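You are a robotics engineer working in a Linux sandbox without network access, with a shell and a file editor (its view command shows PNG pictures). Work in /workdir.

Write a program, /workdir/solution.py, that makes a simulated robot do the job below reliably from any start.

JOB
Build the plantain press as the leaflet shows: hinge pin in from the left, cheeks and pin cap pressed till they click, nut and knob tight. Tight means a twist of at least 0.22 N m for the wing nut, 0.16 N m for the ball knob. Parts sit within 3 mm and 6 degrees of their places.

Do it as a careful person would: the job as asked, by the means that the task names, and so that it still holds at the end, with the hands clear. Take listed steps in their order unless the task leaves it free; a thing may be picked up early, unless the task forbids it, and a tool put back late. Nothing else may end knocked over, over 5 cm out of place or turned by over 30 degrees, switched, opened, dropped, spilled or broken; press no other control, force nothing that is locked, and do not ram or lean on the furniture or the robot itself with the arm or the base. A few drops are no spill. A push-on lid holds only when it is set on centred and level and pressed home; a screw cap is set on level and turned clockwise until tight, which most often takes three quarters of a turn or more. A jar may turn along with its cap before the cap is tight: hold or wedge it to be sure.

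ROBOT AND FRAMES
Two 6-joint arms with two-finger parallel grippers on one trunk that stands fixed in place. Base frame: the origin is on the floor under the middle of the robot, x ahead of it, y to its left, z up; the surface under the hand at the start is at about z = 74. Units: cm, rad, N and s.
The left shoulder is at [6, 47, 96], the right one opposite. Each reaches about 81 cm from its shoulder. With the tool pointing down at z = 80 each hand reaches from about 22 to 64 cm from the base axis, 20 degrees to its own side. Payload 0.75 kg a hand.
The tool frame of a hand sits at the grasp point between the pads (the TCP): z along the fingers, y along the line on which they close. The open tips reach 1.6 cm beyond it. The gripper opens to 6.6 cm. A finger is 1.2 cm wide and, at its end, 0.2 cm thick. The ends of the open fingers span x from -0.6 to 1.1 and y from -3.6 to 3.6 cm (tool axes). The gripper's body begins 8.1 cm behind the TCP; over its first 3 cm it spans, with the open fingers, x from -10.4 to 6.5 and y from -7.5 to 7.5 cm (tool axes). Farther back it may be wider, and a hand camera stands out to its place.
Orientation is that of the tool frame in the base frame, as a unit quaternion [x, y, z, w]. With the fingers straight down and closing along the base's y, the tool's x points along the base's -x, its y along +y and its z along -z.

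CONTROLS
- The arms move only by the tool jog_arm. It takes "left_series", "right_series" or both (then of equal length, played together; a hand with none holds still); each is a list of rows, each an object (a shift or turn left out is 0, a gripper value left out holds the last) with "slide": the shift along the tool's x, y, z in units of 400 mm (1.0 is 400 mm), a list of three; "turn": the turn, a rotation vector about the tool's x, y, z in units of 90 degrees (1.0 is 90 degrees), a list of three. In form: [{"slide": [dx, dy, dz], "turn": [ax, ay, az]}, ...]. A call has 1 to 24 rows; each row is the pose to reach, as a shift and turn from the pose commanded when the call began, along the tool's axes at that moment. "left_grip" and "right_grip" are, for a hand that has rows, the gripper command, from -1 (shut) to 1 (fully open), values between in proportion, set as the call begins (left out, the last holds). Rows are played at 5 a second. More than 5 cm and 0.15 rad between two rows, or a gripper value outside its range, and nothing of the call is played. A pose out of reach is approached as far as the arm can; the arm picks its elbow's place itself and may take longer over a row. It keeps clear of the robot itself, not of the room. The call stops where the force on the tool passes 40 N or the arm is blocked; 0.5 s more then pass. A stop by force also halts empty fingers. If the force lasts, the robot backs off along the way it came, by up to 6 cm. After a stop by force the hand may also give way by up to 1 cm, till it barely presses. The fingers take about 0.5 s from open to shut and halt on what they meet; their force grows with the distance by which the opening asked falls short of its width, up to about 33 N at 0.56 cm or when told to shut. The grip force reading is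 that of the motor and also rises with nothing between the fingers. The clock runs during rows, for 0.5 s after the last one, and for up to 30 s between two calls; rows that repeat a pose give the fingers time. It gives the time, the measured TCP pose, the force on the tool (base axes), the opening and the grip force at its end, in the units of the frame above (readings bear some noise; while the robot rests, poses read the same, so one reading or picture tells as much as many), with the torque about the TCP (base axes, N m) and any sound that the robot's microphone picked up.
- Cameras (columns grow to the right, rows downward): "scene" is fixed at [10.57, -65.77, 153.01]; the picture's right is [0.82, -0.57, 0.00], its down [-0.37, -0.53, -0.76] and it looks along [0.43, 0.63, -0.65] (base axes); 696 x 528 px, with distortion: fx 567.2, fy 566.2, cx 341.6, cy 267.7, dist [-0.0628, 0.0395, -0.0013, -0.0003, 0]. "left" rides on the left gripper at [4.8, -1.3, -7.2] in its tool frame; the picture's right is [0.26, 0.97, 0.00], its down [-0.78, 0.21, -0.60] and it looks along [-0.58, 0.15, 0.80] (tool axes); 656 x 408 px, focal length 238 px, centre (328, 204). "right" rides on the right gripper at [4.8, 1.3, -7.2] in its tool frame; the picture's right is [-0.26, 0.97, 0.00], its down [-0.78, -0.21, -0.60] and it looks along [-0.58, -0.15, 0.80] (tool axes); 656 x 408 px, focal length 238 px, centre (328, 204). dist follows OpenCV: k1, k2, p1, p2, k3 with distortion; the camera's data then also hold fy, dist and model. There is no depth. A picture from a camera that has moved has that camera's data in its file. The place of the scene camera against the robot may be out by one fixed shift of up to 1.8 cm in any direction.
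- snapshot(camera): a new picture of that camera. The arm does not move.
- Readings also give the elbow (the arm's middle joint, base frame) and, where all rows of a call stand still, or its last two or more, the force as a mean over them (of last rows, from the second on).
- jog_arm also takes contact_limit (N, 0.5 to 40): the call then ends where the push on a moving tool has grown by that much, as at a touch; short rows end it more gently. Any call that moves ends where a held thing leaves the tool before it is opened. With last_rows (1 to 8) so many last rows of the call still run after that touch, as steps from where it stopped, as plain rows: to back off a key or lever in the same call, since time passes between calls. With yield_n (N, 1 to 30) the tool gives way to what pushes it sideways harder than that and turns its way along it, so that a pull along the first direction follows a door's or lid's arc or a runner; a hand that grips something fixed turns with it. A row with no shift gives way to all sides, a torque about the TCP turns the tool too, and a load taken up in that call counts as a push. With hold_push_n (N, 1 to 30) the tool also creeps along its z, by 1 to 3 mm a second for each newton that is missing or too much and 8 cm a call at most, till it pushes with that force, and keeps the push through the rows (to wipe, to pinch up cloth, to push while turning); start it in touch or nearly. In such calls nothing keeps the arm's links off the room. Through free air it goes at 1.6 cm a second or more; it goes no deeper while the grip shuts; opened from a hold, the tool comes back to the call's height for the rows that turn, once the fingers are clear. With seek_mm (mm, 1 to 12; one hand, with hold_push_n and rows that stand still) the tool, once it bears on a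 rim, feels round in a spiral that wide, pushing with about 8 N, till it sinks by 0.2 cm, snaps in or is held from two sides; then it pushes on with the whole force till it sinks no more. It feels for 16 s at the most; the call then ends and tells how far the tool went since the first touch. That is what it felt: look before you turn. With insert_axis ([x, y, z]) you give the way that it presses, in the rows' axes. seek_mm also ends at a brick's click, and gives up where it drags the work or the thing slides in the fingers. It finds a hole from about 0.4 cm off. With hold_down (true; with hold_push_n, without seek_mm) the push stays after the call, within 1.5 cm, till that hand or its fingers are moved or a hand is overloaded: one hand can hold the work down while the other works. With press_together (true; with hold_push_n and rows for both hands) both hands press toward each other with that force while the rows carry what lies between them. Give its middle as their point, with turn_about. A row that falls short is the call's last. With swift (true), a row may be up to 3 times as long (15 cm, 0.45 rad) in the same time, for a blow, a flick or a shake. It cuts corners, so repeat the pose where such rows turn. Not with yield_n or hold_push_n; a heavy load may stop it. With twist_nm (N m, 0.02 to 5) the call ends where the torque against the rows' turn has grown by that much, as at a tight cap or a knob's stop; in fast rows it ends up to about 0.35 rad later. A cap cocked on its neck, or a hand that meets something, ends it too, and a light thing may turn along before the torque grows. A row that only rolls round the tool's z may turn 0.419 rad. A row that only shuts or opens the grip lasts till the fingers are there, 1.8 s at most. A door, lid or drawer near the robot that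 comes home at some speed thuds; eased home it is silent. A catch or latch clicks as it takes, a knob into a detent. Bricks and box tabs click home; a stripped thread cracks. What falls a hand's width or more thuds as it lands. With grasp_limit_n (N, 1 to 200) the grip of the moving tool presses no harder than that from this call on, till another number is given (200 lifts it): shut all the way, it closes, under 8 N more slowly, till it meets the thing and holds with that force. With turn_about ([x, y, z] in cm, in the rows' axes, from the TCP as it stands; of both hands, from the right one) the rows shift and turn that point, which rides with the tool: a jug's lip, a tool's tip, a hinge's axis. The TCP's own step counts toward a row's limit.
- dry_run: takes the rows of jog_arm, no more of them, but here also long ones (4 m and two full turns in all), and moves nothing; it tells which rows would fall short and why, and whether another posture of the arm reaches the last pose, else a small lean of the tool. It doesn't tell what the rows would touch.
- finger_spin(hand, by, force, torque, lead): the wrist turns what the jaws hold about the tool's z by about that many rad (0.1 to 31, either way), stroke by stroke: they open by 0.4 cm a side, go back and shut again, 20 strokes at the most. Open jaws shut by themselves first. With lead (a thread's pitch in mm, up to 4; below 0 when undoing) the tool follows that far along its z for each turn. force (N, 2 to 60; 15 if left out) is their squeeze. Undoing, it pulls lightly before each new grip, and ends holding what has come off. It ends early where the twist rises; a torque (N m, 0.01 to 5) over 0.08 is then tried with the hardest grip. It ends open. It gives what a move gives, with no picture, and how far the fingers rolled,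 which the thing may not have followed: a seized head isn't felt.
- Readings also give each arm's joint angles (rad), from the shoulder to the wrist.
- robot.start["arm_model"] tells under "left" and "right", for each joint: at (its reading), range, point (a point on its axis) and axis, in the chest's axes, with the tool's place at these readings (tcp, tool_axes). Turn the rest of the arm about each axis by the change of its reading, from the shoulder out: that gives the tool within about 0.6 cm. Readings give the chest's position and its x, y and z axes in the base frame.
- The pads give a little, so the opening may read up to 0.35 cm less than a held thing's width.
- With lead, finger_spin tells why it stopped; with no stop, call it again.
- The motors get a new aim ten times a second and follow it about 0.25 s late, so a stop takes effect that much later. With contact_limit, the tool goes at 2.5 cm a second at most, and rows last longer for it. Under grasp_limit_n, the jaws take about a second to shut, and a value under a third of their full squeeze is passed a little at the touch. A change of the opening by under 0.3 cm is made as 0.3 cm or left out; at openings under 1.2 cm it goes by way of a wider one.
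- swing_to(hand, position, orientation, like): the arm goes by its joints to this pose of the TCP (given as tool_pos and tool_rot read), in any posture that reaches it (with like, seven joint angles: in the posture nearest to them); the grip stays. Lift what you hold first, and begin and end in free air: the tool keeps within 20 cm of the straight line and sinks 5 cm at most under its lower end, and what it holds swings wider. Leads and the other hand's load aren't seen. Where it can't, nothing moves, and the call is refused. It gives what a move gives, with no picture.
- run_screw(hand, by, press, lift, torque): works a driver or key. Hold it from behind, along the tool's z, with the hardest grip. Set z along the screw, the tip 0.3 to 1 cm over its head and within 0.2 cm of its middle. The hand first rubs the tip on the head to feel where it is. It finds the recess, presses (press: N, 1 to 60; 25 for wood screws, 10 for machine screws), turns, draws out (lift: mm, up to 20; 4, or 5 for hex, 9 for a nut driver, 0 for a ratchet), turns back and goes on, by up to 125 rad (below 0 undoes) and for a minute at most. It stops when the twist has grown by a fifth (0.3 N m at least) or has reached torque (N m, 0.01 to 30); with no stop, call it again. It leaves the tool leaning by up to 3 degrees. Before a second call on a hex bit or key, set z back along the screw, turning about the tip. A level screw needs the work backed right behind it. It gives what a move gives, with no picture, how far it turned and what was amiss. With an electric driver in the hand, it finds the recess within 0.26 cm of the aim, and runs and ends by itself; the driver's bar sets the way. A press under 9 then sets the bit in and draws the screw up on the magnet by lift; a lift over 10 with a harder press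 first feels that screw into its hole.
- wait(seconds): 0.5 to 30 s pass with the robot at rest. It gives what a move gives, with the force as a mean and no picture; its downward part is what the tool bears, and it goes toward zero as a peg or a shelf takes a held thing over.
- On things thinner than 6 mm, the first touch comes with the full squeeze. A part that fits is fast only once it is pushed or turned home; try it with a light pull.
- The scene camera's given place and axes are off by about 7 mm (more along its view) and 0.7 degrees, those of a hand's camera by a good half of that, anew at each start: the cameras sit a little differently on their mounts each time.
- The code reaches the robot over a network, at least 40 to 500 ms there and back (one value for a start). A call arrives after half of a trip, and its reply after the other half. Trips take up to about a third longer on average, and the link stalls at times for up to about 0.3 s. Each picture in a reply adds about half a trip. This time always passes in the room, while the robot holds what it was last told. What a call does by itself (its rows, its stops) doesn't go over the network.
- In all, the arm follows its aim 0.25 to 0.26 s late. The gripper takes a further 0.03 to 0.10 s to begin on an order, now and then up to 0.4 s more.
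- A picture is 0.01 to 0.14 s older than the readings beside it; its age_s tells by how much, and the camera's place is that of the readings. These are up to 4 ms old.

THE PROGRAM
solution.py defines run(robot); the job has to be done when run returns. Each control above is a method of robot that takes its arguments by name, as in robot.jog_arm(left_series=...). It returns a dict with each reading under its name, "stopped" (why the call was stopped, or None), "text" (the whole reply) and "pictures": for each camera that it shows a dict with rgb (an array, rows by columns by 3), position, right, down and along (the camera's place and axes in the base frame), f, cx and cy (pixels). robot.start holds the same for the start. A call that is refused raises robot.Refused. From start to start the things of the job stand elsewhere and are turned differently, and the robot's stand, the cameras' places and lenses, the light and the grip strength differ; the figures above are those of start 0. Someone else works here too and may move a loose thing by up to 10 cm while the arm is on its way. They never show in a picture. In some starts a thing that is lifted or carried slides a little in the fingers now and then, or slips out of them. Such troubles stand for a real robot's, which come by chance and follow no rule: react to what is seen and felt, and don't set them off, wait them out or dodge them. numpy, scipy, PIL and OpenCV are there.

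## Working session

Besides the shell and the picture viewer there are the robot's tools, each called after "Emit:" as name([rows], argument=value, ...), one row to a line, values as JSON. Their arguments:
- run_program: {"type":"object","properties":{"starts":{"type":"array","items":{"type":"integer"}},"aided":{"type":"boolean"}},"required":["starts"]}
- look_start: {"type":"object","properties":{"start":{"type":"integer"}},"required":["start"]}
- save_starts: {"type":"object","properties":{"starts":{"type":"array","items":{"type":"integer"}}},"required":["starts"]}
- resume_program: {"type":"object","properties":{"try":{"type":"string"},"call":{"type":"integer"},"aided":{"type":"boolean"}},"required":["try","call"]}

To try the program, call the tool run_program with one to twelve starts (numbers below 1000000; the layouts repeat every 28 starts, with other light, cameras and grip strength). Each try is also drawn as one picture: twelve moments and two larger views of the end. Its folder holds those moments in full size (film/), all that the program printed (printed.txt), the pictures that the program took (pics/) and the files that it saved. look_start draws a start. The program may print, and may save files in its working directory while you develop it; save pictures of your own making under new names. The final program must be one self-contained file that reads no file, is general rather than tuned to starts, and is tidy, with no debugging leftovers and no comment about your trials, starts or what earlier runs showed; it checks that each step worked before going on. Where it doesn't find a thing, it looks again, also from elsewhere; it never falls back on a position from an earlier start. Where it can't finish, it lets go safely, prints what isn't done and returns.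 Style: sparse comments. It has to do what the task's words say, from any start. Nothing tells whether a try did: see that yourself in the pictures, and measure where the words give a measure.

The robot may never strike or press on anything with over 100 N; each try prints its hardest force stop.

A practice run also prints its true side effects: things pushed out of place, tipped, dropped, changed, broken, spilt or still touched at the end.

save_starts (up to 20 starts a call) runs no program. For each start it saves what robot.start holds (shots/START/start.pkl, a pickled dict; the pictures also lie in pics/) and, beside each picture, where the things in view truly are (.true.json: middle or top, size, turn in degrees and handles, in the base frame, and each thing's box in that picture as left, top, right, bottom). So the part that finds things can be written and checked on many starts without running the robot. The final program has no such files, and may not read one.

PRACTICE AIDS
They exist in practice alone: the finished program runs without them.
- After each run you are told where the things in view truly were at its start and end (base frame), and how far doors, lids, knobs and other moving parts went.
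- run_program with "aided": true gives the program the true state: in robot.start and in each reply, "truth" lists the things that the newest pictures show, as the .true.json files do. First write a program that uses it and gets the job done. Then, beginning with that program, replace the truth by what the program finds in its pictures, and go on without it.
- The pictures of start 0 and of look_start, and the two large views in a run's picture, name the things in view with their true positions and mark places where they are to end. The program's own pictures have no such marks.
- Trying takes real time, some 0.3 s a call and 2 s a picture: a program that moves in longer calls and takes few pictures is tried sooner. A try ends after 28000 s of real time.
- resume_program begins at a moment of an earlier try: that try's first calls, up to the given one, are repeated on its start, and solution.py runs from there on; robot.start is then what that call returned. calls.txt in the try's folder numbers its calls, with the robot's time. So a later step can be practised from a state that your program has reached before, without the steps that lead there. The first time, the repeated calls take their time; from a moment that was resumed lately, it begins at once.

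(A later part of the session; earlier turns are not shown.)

View /workdir/v/a.png

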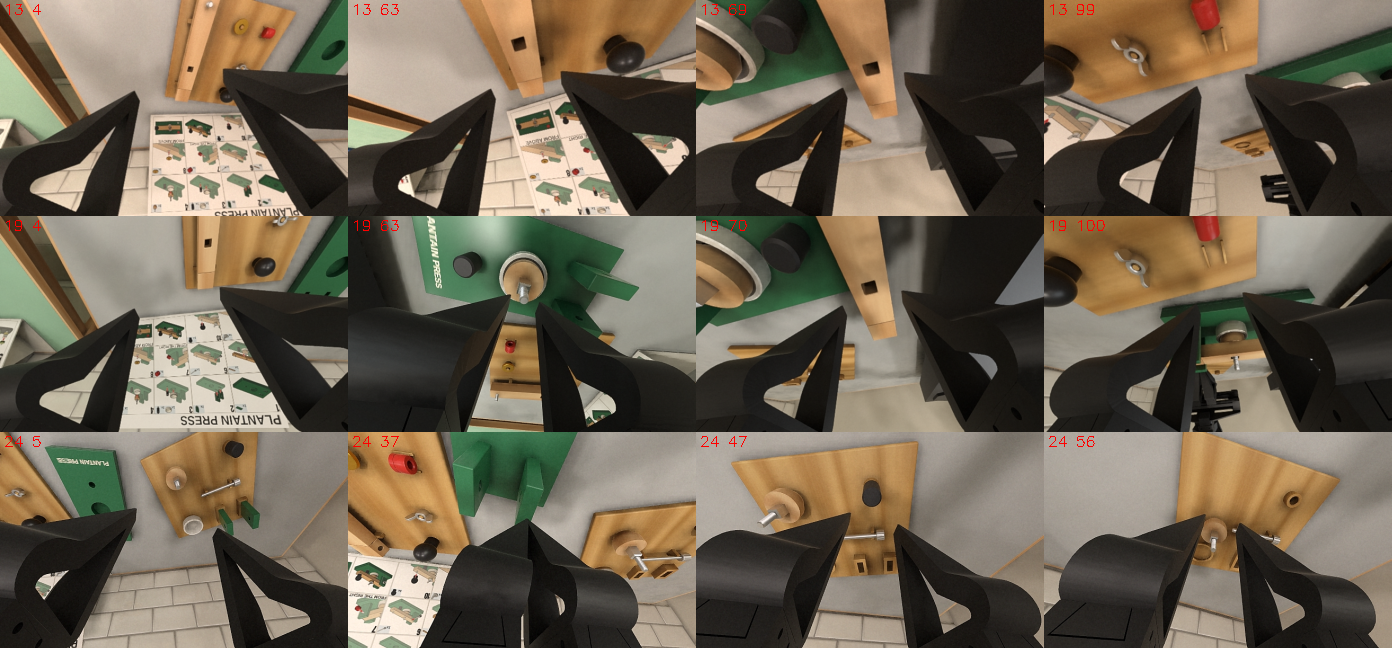

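```bash
cd /workdir; ls; wc -l src/*.py m5.py dbg.py build.sh; cat build.sh; cat m5.py; cat dbg.py
```

```text
D.pkl
__pycache__
build.sh
cal.py
dbg.py
dev.py
fb.py
fd2.py
fd3.py
ff.pkl
ff.py
fitdims.py
fitdims2.py
fits.pkl
k2.py
k3.py
k4.py
k5.py
k6.py
kin.py
lay.py
lt.py
m1.py
m2.py
m3.py
m4.py
m5.py
mont.py
pics
raw.py
runs
shots
show.py
solution.py
src
src_bak053
st.py
start0
sub.py
sup.py
t1.py
t2.py
t3.py
t4.py
t5.py
t6.py
t7.py
t8.py
t9.py
tr.py
v
zoom.py
  120 src/a_geom.py
  101 src/b_models.py
  205 src/c_vision.py
  216 src/d_arm.py
  161 src/e_scene.py
   57 src/f_plan.py
  606 src/g_job.py
   10 m5.py
   60 dbg.py
   15 build.sh
 1551 total
#!/bin/bash
# usage: build.sh [main file [run checkpoint]]   (no argument: final program)
cd /workdir
if [ -n "$1" ]; then
  cat src/[a-y]_*.py dbg.py $1 > solution.py
  if [ -n "$2" ]; then python3 - "$2" "$3" <<'P'
import sys,glob,pickle,zlib,base64
f=glob.glob(f'/workdir/runs/{sys.argv[1]}*/ck_{sys.argv[2]}.pkl')[-1];b=open(f,'rb').read()
open('/workdir/solution.py','a').write('\nCHECKPOINT = %r\n'%base64.b64encode(zlib.compress(b)).decode())
print(f.split('/')[-2],'call',pickle.loads(b)[0])
P
  else echo 'CHECKPOINT = None' >> solution.py; fi
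else cat src/[a-y]_*.py | grep -v '^ *\(note\|checkpoint\)(' > solution.py; fi
python3 -m py_compile solution.py
[ -n "$4" ] && echo "FROM = '$4'" >> solution.py; true
def main(robot):
    if CHECKPOINT: S=restore(robot,Job);skip=FROM
    else: S=Job(robot);skip=None
    if 'PREP' in globals(): exec(PREP)
    for name,step,part in S.steps():
        if name==skip: skip=None
        if skip: continue
        if not S.persist(step,part): note('GAVE UP',name);break
        checkpoint(S,name);note('DONE',name)
        if name==globals().get('UNTIL'): break

# ---- development hooks ----
import pickle, time, traceback, base64, zlib
np.set_printoptions(precision=2, suppress=True, linewidth=170)
FITS, CLOCK, NSNAP, LOG = [], [0, 0], [0], []
_fit, _snap, _play = View.fit, Scene.snap, Arm.play
def fit_(self, shape, prior, spread, others, reach, start=None, step=4, fewest=8):
    r = _fit(self, shape, prior, spread, others, reach, start, step, fewest)
    if shape.solids[0][3] != 'finger':
        self.fits.append((shape.solids, prior, spread, others.solids, reach, r[0], r[1]))
        self.fits[:] = self.fits[-6:]
    return r
def snap_(self, arm):
    v = _snap(self, arm); v.fits = []
    FITS.append(dict(call=CLOCK[0], side=arm.side, rgb=v.rgb, grey=v.grey, fits=v.fits, mount=arm.mount, width=arm.width, pose=arm.pose, held=arm.held, in_hand=arm.in_hand, sits=dict(self.sits), state=self.state.copy(), q=arm.q))
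    return v
def play_(self, aims, **o):
    q = self.q.copy(); r = _play(self, aims, **o)
    LOG.append(dict(side=self.side, call=CLOCK[0], clock=CLOCK[1], q0=q, aims=np.array(aims), q=self.q.copy(), held=self.held, o=o, stopped=r, raw={k:v for k,v in self.robot.last.items() if k.startswith(self.side)}, force=self.force, moment=self.moment, J=self.forward(self.q)[1], slack=self.slack.copy()))
    return r
View.fit, Scene.snap, Arm.play = fit_, snap_, play_
QUIET = ['scan', 'squeeze', 'touch', 'TROUBLE', 'hold', 'calibrate', 'look', 'back', 'at grip', 'width', 'drag', 'press', 'down', 'over', 'checkpoint', 'grip', 'probe', 'find', 'above', 'stir', 'tighten', 'search', 'DONE', 'aside', 'base', 'lever board', 'press board']
SHOWN = []
def note(*a):
    line = ' '.join([f'[{CLOCK[0]} {CLOCK[1]:.0f}s v{len(FITS)-1}]'] + [str(round(float(x), 2) if isinstance(x, (float, np.floating)) else x) for x in a])
    open('notes.txt', 'a').write(line + '\n')
    if not (a and isinstance(a[0], str) and a[0] in QUIET): print(line, flush=True)
def dg(T):
    if T is None: return None
    v = untwist(T); return np.r_[v[:3], np.degrees(v[3:])]
def err(arm, goal, point):
    return dg(inv(goal @ arm.in_hand @ shift(*point)) @ arm.pose @ arm.in_hand @ shift(*point))
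class Spy:
    def __init__(s, r): s.r = r; s.start = r.start; s.Refused = r.Refused; s.last = r.start
    def __getattr__(s, n):
        def f(**k):
            out = getattr(s.r, n)(**k); CLOCK[0] += 1; CLOCK[1] = out.get('clock', CLOCK[1])
            if 'clock' in out: s.last = out
            extra = [l for l in out['text'].split('\n') if l and not l.startswith(('clock', 'left_', 'right_', 'chest', 'left joints', 'right joints', 'taken', 'stops so far'))]
            if extra: note('DONE' if 'snap' in extra[0] else '', 'ROBOT', n, [l.replace('; the commanded pose is now the measured one','')[:230] for l in extra])
            return out
        return f
def checkpoint(S, name):
    d = {k: v for k, v in S.__dict__.items() if k not in ('robot', 'left', 'right')}
    arms = [{k: v for k, v in a.__dict__.items() if k != 'robot'} for a in (S.left, S.right)]
    pickle.dump((CLOCK[0], d, arms), open(f'ck_{name.replace(" ", "_")}.pkl', 'wb')); note('checkpoint', name)
def restore(robot, cls):
    CLOCK[0], d, arms = pickle.loads(zlib.decompress(base64.b64decode(CHECKPOINT)))
    S = cls.__new__(cls); S.__dict__.update(d); S.robot = robot
    S.left, S.right = Arm.__new__(Arm), Arm.__new__(Arm)
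    for a, d in zip((S.left, S.right), arms): a.__dict__.update(d); a.robot = robot
    S.left.fix, S.right.fix = S.state[:9], S.state[9:18]; S.__dict__.setdefault('lost', {})
    return S
def dump():
    for f in FITS: f['rgb'] = cv2.imencode('.png', f['rgb'])[1] if f['rgb'].ndim == 3 else f['rgb']
    pickle.dump(FITS, open('fits.pkl', 'wb')); pickle.dump(LOG, open('log.pkl', 'wb'))
def run(robot):
    try: main(Spy(robot))
    except Exception: note('FAIL', *[l.strip() for l in traceback.format_exc().splitlines() if l.strip()[0] not in '~^'][-7:])
    finally: dump()
```

```bash
cd /workdir; cat src/a_geom.py src/b_models.py
```

```text
"""Builds the plantain press with two arms, guided by the hand cameras.

Every thing is a set of convex solids whose edges are fitted to the pictures. Poses are 4 x 4 matrices, in cm.
"""
from collections import namedtuple

import cv2
import numpy as np
from scipy.spatial import ConvexHull
from scipy.spatial.transform import Rotation

inv = np.linalg.inv
norm = np.linalg.norm


def shift(x=0.0, y=0.0, z=0.0):
    T = np.eye(4)
    T[:3, 3] = x, y, z
    return T


def twist(v):
    T = shift(*v[:3])
    T[:3, :3] = Rotation.from_rotvec(v[3:]).as_matrix()
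    return T


def untwist(T):
    return np.r_[T[:3, 3], Rotation.from_matrix(T[:3, :3]).as_rotvec()]


def turn(axis, degrees):
    return twist(np.r_[0, 0, 0, np.radians(degrees) * np.eye(3)['xyz'.index(axis)]])


def frame(x, y, z, origin):
    T = shift(*origin)
    T[:3, :3] = Rotation.from_matrix(np.stack([x, y, z], 1)).as_matrix()
    return T


def flat(x, y, yaw):
    return shift(x, y, TABLE) @ turn('z', yaw)


def between(A, B, s):
    return A @ twist(s * untwist(inv(A) @ B))


def spreads(lengths, degrees):
    return np.diag(np.r_[np.broadcast_to(lengths, 3), np.radians(np.broadcast_to(degrees, 3))] ** 2)


def moved_spread(spread, T):
    """The covariance of a frame's pose, for a second frame T that is fixed in it."""
    back = T[:3, :3].T
    A = np.block([[back, back @ np.cross(np.eye(3), T[:3, 3]).T], [np.zeros((3, 3)), back]])
    return A @ spread @ A.T


def carry(T, points):
    return np.asarray(points, float) @ T[:3, :3].T + T[:3, 3]


def heading(T):
    return np.degrees(np.arctan2(T[1, 0] - T[0, 1], T[0, 0] + T[1, 1]))


def angle(T):
    return np.degrees(norm(untwist(T)[3:]))


class Shape:
    """Convex solids, each with its planes, its edges and a colour."""

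    def __init__(self, solids=()):
        self.solids = list(solids)

    def __add__(self, other):
        return Shape(self.solids + other.solids)

    def at(self, T):
        back = inv(T)
        return Shape((planes @ back, carry(T, ends), sides, colour) for planes, ends, sides, colour in self.solids)

    def corners(self):
        return np.concatenate([ends.reshape(-1, 3) for _, ends, _, _ in self.solids])


def solid(points, colour):
    hull = ConvexHull(points)
    _, first, face = np.unique(hull.equations.round(4) + 0.0, axis=0, return_index=True, return_inverse=True)
    ends, sides = [], []
    for i, corners in enumerate(hull.simplices):
        for k, j in enumerate(hull.neighbors[i]):
            if j > i and face[i] != face[j]:
                ends.append(hull.points[np.delete(corners, k)])
                sides.append((face[i], face[j]))
    return Shape([(hull.equations[first], np.array(ends), np.array(sides), colour)])


def box(x, y, z, colour):
    x, y = [(-v / 2, v / 2) if np.isscalar(v) else v for v in (x, y)]
    return solid([(a, b, c) for a in x for b in y for c in z], colour)


def lathe(profile, colour, sides=28):
    a = np.arange(sides) * 2 * np.pi / sides
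    grow = 2 / (1 + np.cos(np.pi / sides))
    return solid([(grow * r * np.cos(t), grow * r * np.sin(t), z) for r, z in profile for t in a], colour)


def rod(diameter, z, colour):
    return lathe([(diameter / 2, z[0]), (diameter / 2, z[1])], colour, 28 if diameter > 1.5 else 16)


def ball(diameter, z, colour):
    a = np.linspace(-1.45, 1.45, 13)
    return lathe(zip(diameter / 2 * np.cos(a), z + diameter / 2 * np.sin(a)), colour, 24)


TABLE = 74.0
TRUNK_FRONT = 19.0
ALONG_Y = turn('x', -90)


def finger(side):
    blade = [(x, y, 1.524) for x in (0.825, -0.15) for y in (0, 0.213)]
    blade += [(1.8, 0.55, -3.94), (-2.72, 0.712, -5.556), (1.824, 2.4, -3.447), (-2, 3, -5.8)]
    knuckle = [(1.756 + 0.974 * np.cos(a), y - 0.097 * np.sin(a), -5.223 + 0.974 * np.sin(a) + 0.099 * y)
               for y in (0.75, 2.637) for a in np.arange(32) * np.pi / 16]
    root = [(x, y, z) for x, z in ((2.4, -5.9), (2.4, -7.0), (-2.4, -5.9), (-2.4, -8.0)) for y in (0.9, 2.7)]
    return [solid(np.multiply(points, [1, side, 1]), 'finger') for points in (blade, knuckle, root)]


FINGERS = finger(-1), finger(1)


def fingers(width, pieces=(0, 1, 2)):
    return sum((FINGERS[k][i].at(shift(0, (k - 0.5) * width)) for k in (0, 1) for i in pieces), Shape())


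def wing(side):
    outline = ((0.8, 0.35), (1.55, 0.6), (1.97, 1.45), (1.98, 1.95), (1.6, 2.05), (1.17, 1.8), (0.8, 1.35))
    return solid([(x, side * y, z) for y, z in outline for x in (-0.18, 0.18)], 'steel')


CHEEK = (box(4.35, 1.36, (1.5, 8.03), 'green') + box(2.95, 1.0, (0, 1.5), 'green')
         + rod(0.92, (-0.69, 0.69), 'slot').at(shift(z=6.1) @ ALONG_Y))
PLINTH = solid([(a * (12 - inset), b * (5.98 - inset), z) for a in (-1, 1) for b in (-1, 1)
                for inset, z in ((0, 0.17), (0, 2.33), (0.1, 2.4))], 'green')
RACK = box(5.2, 2.5, (1.0, 2.9), 'oak')
SHAPES = {
    'base': (PLINTH + rod(4.58, (2.4, 2.41), 'slot').at(shift(1.0))
             + rod(1.28, (2.4, 2.41), 'slot').at(shift(-5.5))
             + box(3.05, 1.07, (2.4, 2.41), 'slot').at(shift(8.5, 2.6))
             + box(3.05, 1.07, (2.4, 2.41), 'slot').at(shift(8.5, -2.6))),
    'press board': (box(25, 24, (0.1, 1.05), 'oak') + RACK.at(shift(7.5, 8.5)) + RACK.at(shift(7.5, 2.5))
                    + rod(2.2, (1.0, 2.7), 'oak').at(shift(-8, 6))),
    'lever board': box(25, 24, (0.1, 1.05), 'oak'),
    'right cheek': CHEEK,
    'left cheek': CHEEK,
    'cup': rod(5.82, (0.6, 2.59), 'white') + rod(4.4, (0, 0.6), 'white') + rod(4.95, (2.59, 2.6), 'hollow'),
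    'stop': lathe(((1.09, 1.3), (1.09, 4.55), (0.95, 4.7)), 'black') + rod(1.2, (0, 1.3), 'black'),
    'punch': (rod(4.42, (1.45, 3.0), 'beech') + rod(3.4, (0, 1.45), 'beech') + box(1.2, 1.2, (3.0, 4.75), 'steel')
              + rod(0.78, (4.75, 7.25), 'steel')),
    'lever': (box((-13.58, 9.27), 3.62, (0, 2.19), 'beech') + box(1.33, 1.33, (2.19, 2.2), 'bore')
              + rod(0.92, (-1.82, 1.82), 'bore').at(shift(7.5, 0, 1.1) @ ALONG_Y)
              + rod(0.76, (2.19, 3.8), 'steel').at(shift(-11.8))),
    'pin': (lathe(((0.28, -7.95), (0.4, -7.65), (0.4, 0)), 'steel', 16) + rod(1.78, (0.03, 1.18), 'steel')).at(ALONG_Y),
    'cap': lathe(((0.79, -1.8), (0.985, -1.6), (0.985, -0.02)), 'red').at(ALONG_Y),
    'washer': rod(2.71, (0, 0.49), 'brass') + rod(1.02, (0.49, 0.5), 'bore'),
    'nut': rod(1.73, (0, 1.19), 'steel') + rod(0.9, (1.19, 1.2), 'bore') + wing(-1) + wing(1),
    'knob': ball(3.72, 3.15, 'black') + rod(2.42, (0.06, 1.9), 'black'),
}
HOLDERS = ['base', 'press board', 'lever board']

# Part: its board, its place on that board, its place on the base.
PARTS = {
    'right cheek': ('press board', (7.5, 2.5, 1.4), (8.5, -2.6, 0.9)),
    'left cheek': ('press board', (7.5, 8.5, 1.4), (8.5, 2.6, 0.9)),
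    'cup': ('press board', (7.5, -6, 1.3), (1, 0, 1.8)),
    'stop': ('press board', (-8, 6, 1.4), (-5.5, 0, 1.1)),
    'punch': ('press board', (-7, -6, 1.2), (1, 0, 2.9)),
    'lever': ('lever board', (1.8, -7.5, 2.2), (1, 0, 5.9)),
    'pin': ('press board', (-0.58, 6.27, 2.8), (8.5, 3.3, 7.0)),
    'cap': ('lever board', (-8, 8.4, 2.2), (8.5, -3.6, 7.0)),
    'washer': ('lever board', (-8, 1, 2.12), (1, 0, 8.1)),
    'nut': ('lever board', (0, 6, 1.2), (1, 0, 8.6)),
    'knob': ('lever board', (7.5, 4.5, 1.2), (-10.8, 0, 8.1)),
}
# Part: the part that it goes onto, and where on that one.
HOSTS = {'cap': ('pin', (0, -6.9, 0)), 'washer': ('punch', (0, 0, 5.2)), 'nut': ('punch', (0, 0, 5.7)),
         'knob': ('lever', (-11.8, 0, 2.2))}



def resting(part, *ways):
    """Poses of a part on a flat top, with its middle over the origin. Each way: a turn about x or y, and its headings."""
    poses = []
    for axis, degrees, span in ways:
        corners = carry(turn(axis, degrees), SHAPES[part].corners())
        low, high = corners.min(0), corners.max(0)
        lying = shift(*-(low + high)[:2] / 2, -low[2]) @ turn(axis, degrees)
        poses.append([turn('z', yaw) @ lying for yaw in range(-span // 2, span // 2 + (span == 0), 9)])
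    return poses


RESTS = {part: resting(part, *ways) for part, ways in {
    'right cheek': [('x', 0, 180), ('x', 90, 360), ('y', 90, 360)],
    'left cheek': [('x', 0, 180), ('x', 90, 360), ('y', 90, 360)],
    'cup': [('x', 0, 0), ('x', 180, 0)],
    'stop': [('x', 0, 0), ('x', 90, 360)],
    'punch': [('x', 0, 0), ('x', 90, 360), ('x', 113, 360)],
    'lever': [('x', 0, 360), ('x', 90, 360), ('x', -90, 360)],
    'pin': [('x', 3.7, 360)],
    'cap': [('x', 0, 360), ('x', 90, 0), ('x', -90, 0)],
    'washer': [('x', 0, 0)],
    'nut': [('x', 0, 180), ('y', 90, 360), ('x', 180, 180)],
    'knob': [('x', 0, 0), ('x', 78, 360)],
}.items()}
```

```bash
cd /workdir; cat src/d_arm.py
```

```text
class Trouble(Exception):
    pass


class Lost(Trouble):
    """A part is no longer where it was thought to be."""

    def __init__(self, text, part, pose):
        super().__init__(text)
        self.part, self.pose = part, pose


DOWN = turn('y', 180)
JOINTS = [0, 1, 3, 4, 5, 6]
FINE_JOINTS = [1, 3, 4]
STIFFNESS = np.array([70, 265, 227, 35, 58, 25.0])
FULL_OPENING = 6.6


def hand(x, y, z, yaw=0.0, tilt=0.0):
    """Tool pose with the fingers down, leaning by tilt toward the heading yaw, where its camera looks."""
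    return shift(x, y, z) @ turn('z', yaw) @ turn('y', -tilt) @ DOWN


class Arm:
    """Moves in true poses: it makes up for the joints' offsets (fix) and for their friction (slack)."""

    def __init__(self, robot, side):
        self.robot, self.side = robot, side
        model, chest = robot.start['arm_model'][side], np.array(robot.start['chest position'])
        self.zero, self.limits = np.array(model['at'])[JOINTS], np.array(model['range'])[JOINTS]
        self.points = np.array(model['point'])[JOINTS] + chest
        self.axes = np.array(model['axis'])[JOINTS]
        self.axes /= norm(self.axes, axis=1)[:, None]
        self.tool = frame(*np.array(model['tool_axes']), model['tcp'] + chest)
        self.fix = np.zeros(9)
        self.slack = np.c_[[0, -18, -8, 0, 0, 0], [5.5, 13, 7, 2, 2.5, 5]] * 1e-3
        self.doubt = np.array([np.diag([3e-3 + 0.3 * abs(sag), 0.2 * band]) ** 2 for sag, band in self.slack])
        self.held, self.in_hand, self.busy, self.heard = None, None, False, ''
        self.read(robot.start)
        self.aim = self.forward(self.q)[0]
        picture = robot.start['pictures'][side]
        self.mount = inv(self.aim) @ View(picture, None).pose
        self.grey = table_tone(picture['rgb'])

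    def forward(self, q):
        T, axes, points = np.eye(4), [], []
        for axis, point, change in zip(self.axes, self.points, q - self.zero):
            axes.append(T[:3, :3] @ axis)
            points.append(carry(T, point))
            T = T @ shift(*point) @ twist(np.r_[0, 0, 0, axis * change]) @ shift(*-point)
        T = T @ self.tool
        return T, np.c_[np.cross(axes, T[:3, 3] - points), axes].T

    def backward(self, goal, q):
        scale = np.r_[1, 1, 1, 20, 20, 20]
        for _ in range(25):
            T, jacobian = self.forward(q)
            error, jacobian = scale * np.r_[goal[:3, 3] - T[:3, 3], untwist(goal @ inv(T))[3:]], scale[:, None] * jacobian
            if norm(error) < 1e-3:
                break
            step = np.linalg.solve(jacobian.T @ jacobian + 0.02 * np.eye(6), jacobian.T @ error)
            q = q + step / max(1, abs(step).max() / 0.3)
        return q

    def joints(self, goal, near):
        return self.backward(shift(*-self.fix[6:]) @ goal, near + self.fix[:6]) - self.fix[:6]

    def true_pose(self, q, fix):
        return shift(*fix[6:]) @ self.forward(q + fix[:6])[0]

    @property
    def pose(self):
        return self.true_pose(self.q, self.fix)

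    def stretch(self, goal):
        """Distance from the shoulder to the wrist; the straight arm has 60.6."""
        return norm(carry(goal, [0, 0, -20]) - self.points[1] - self.fix[6:])

    def read(self, reply):
        key = self.side + '_'
        T = shift(*reply[key + 'tool_pos'])
        T[:3, :3] = Rotation.from_quat(reply[key + 'tool_rot']).as_matrix()
        self.q = self.backward(T, np.array(reply[key + 'joint angles'])[JOINTS])
        self.width = reply[key + 'width']
        self.force = np.array(reply.get(key + 'mean force', reply[key + 'ft_force']))
        self.moment = np.array(reply[key + 'moment'])
        self.heard += ' '.join(line for line in reply['text'].splitlines() if line.startswith('heard'))

    def rows(self, poses):
        rows = [untwist(inv(self.aim) @ T) for T in poses]
        return [{'slide': (v[:3] / 40).tolist(), 'turn': (v[3:] / (np.pi / 2)).tolist()} for v in rows]

    def poses(self, aims):
        poses = [self.aim]
        for q in aims:
            last, T = poses[-1], self.forward(q)[0]
            step = untwist(inv(last) @ T)
            count = int(max(norm(step[:3]) / 4.5, norm(step[3:]) / 0.14)) + 1
            poses += [between(last, T, s / count) for s in range(1, count + 1)]
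        return np.array(poses[1:])

    def after(self, reply, aim):
        self.read(reply)
        self.aim = aim
        if reply['stopped']:
            self.take_over()
        if self.held and self.width < 0.4:
            part, self.held = self.held, None
            raise Lost(f'the {part} has left the fingers', part, self.pose @ self.in_hand)
        return reply['stopped']

    def take_over(self):
        """Makes the commanded pose a known one; rows count from it."""
        q = self.q + self.slack[:, 0]
        self.aim = self.forward(q)[0]
        self.read(self.robot.swing_to(hand=self.side, position=self.aim[:3, 3].tolist(), like=np.insert(q, 2, 0).tolist(),
                                      orientation=Rotation.from_matrix(self.aim[:3, :3]).as_quat().tolist()))

    def play(self, aims, **options):
        """Sends joint aims, at most 24 to a call. Returns why they were stopped, or None."""
        poses = self.poses(aims)
        for part in np.array_split(poses, -(-len(poses) // 24)):
            stopped = self.after(self.robot.jog_arm(**{self.side + '_series': self.rows(part)}, **options), part[-1])
            if stopped:
                return stopped

    def path(self, goals, pace):
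        """Joint aims along straight lines, each ahead of its joint by the friction; also the last joints."""
        start, q, way, aims = self.pose, self.q, np.zeros(6), []
        for goal in goals:
            move = untwist(inv(start) @ goal)
            count = int(max(norm(move[:3]) / pace, norm(move[3:]) / 0.08, 0) * 1.25) + 1
            for s in np.arange(1, count + 1) / count:
                q, last = self.joints(between(start, goal, s - 0.25 * np.sin(2 * np.pi * s) / (2 * np.pi)), q), q
                way = np.clip(way + (q - last) / 1.5e-3, -1, 1)
                aims.append(q + self.slack[:, 0] + way * self.slack[:, 1])
            start = goal
        if norm(self.true_pose(q, self.fix)[:3, 3] - start[:3, 3]) > 0.5:
            raise Trouble(f'the {self.side} hand cannot reach {start[:3, 3].round()}')
        return aims, q, way

    def learn(self, q, way, travel, noise):
        """Updates each joint's sag and friction from how far it fell short of q."""
        self.doubt[:, 0, 0] += (2e-4 + min(travel, 0.7) * np.array([1, 5, 3, 2, 2, 1]) * 1e-3) ** 2
        self.doubt[:, 1, 1] += (0.02 * self.slack[:, 1]) ** 2
        for j in np.flatnonzero(abs(way) == 1):
            h = np.array([1, way[j]])
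            gain = self.doubt[j] @ h / (h @ self.doubt[j] @ h + noise ** 2)
            self.slack[j] += gain * np.clip(q[j] - self.q[j], -0.015, 0.015)
            self.doubt[j] -= np.outer(gain, h @ self.doubt[j])

    def move(self, *goals, pace=2.5, free=True, **options):
        aims, q, way = self.path(goals, pace)
        travel = abs(q - self.q).max()
        rest = q + self.slack[:, 0] + 0.3 * way * self.slack[:, 1]
        stopped = self.play(aims + [aims[-1], rest], **options)
        if free and not stopped:
            self.learn(q, way, travel, 2.5e-3 if pace < 1.3 else 5e-3)
        return stopped

    def swings(self, point):
        """How a point of the tool moves with each joint."""
        T, jacobian = self.forward(self.q + self.fix[:6])
        return jacobian[:3] + np.cross(jacobian[3:].T, T[:3, :3] @ point).T

    def fine_step(self, point, step):
        """Turns of the shoulder and the wrist that shift this point of the tool; the other joints stay stuck."""
        jacobian, change = self.swings(point)[:, FINE_JOINTS], np.zeros(6)
        change[FINE_JOINTS] = np.linalg.solve(jacobian.T @ jacobian + 4 * np.eye(3), jacobian.T @ step)
        return change

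    def creep(self, change):
        lead, still = np.where(abs(change) > 8e-4, np.sign(change), 0) * self.slack[:, 1], self.q + self.slack[:, 0]
        count = 2 + int(abs(change).max() / 6e-3)
        aims = [still + lead + change * s / count for s in range(1, count + 1)]
        return self.play(aims + [aims[-1], aims[-1] - 0.7 * lead])

    def settle(self, goal, point, way, within):
        """Brings a point of the tool to its place, most exactly across the direction way."""
        place = carry(goal, point)
        for _ in range(6):
            miss = place - carry(self.pose, point)
            if norm(miss) > 0.35 or angle(inv(goal) @ self.pose) > 1.0:
                self.move(goal, pace=0.5)
            elif norm(miss - 0.7 * (miss @ way) * way / (way @ way)) > within:
                self.creep(self.fine_step(point, miss))
            else:
                break

    def leaning(self, q, force):
        """Joint aims that press with this force (base axes) on what holds the tool at q."""
        push = self.forward(q)[1][:3].T @ force / 100 / STIFFNESS
        return q + self.slack[:, 0] + push

    def stir(self, point, place, way, force, radius):
        """Presses lightly along way while a point of the tool circles about a place."""
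        across = np.linalg.svd(way[None])[2][1:]
        off = across.T @ across @ (place - carry(self.pose, point))
        start = self.leaning(self.q, force * way)
        start += np.clip((start - self.q - self.slack[:, 0]) / 2e-3, -1, 1) * self.slack[:, 1]
        circles = [radius * (0.3 + 0.7 * s) * np.array([np.cos(19 * s), np.sin(19 * s)]) for s in np.linspace(0, 1, 21)]
        return self.play([start + self.fine_step(point, off + c @ across) for c in circles] + [start, start])

    def opening(self, width):
        return {self.side + '_grip': float(np.clip(2 * width / FULL_OPENING - 1, -1, 1))}

    def grip(self, width, rows=4):
        return self.play([self.q + self.slack[:, 0]] * rows, **self.opening(width))

    def roll(self, q, degrees, wait, **options):
        """Holds the joint aims q for some rows, then turns the hand clockwise."""
        start, count = self.forward(q)[0], int(abs(degrees) / 23) + 1
        poses = [start] * wait + [start @ turn('z', degrees * s / count) for s in range(1, count + 1)]
        return self.after(self.robot.jog_arm(**{self.side + '_series': self.rows(poses)}, **options), poses[-1])
```

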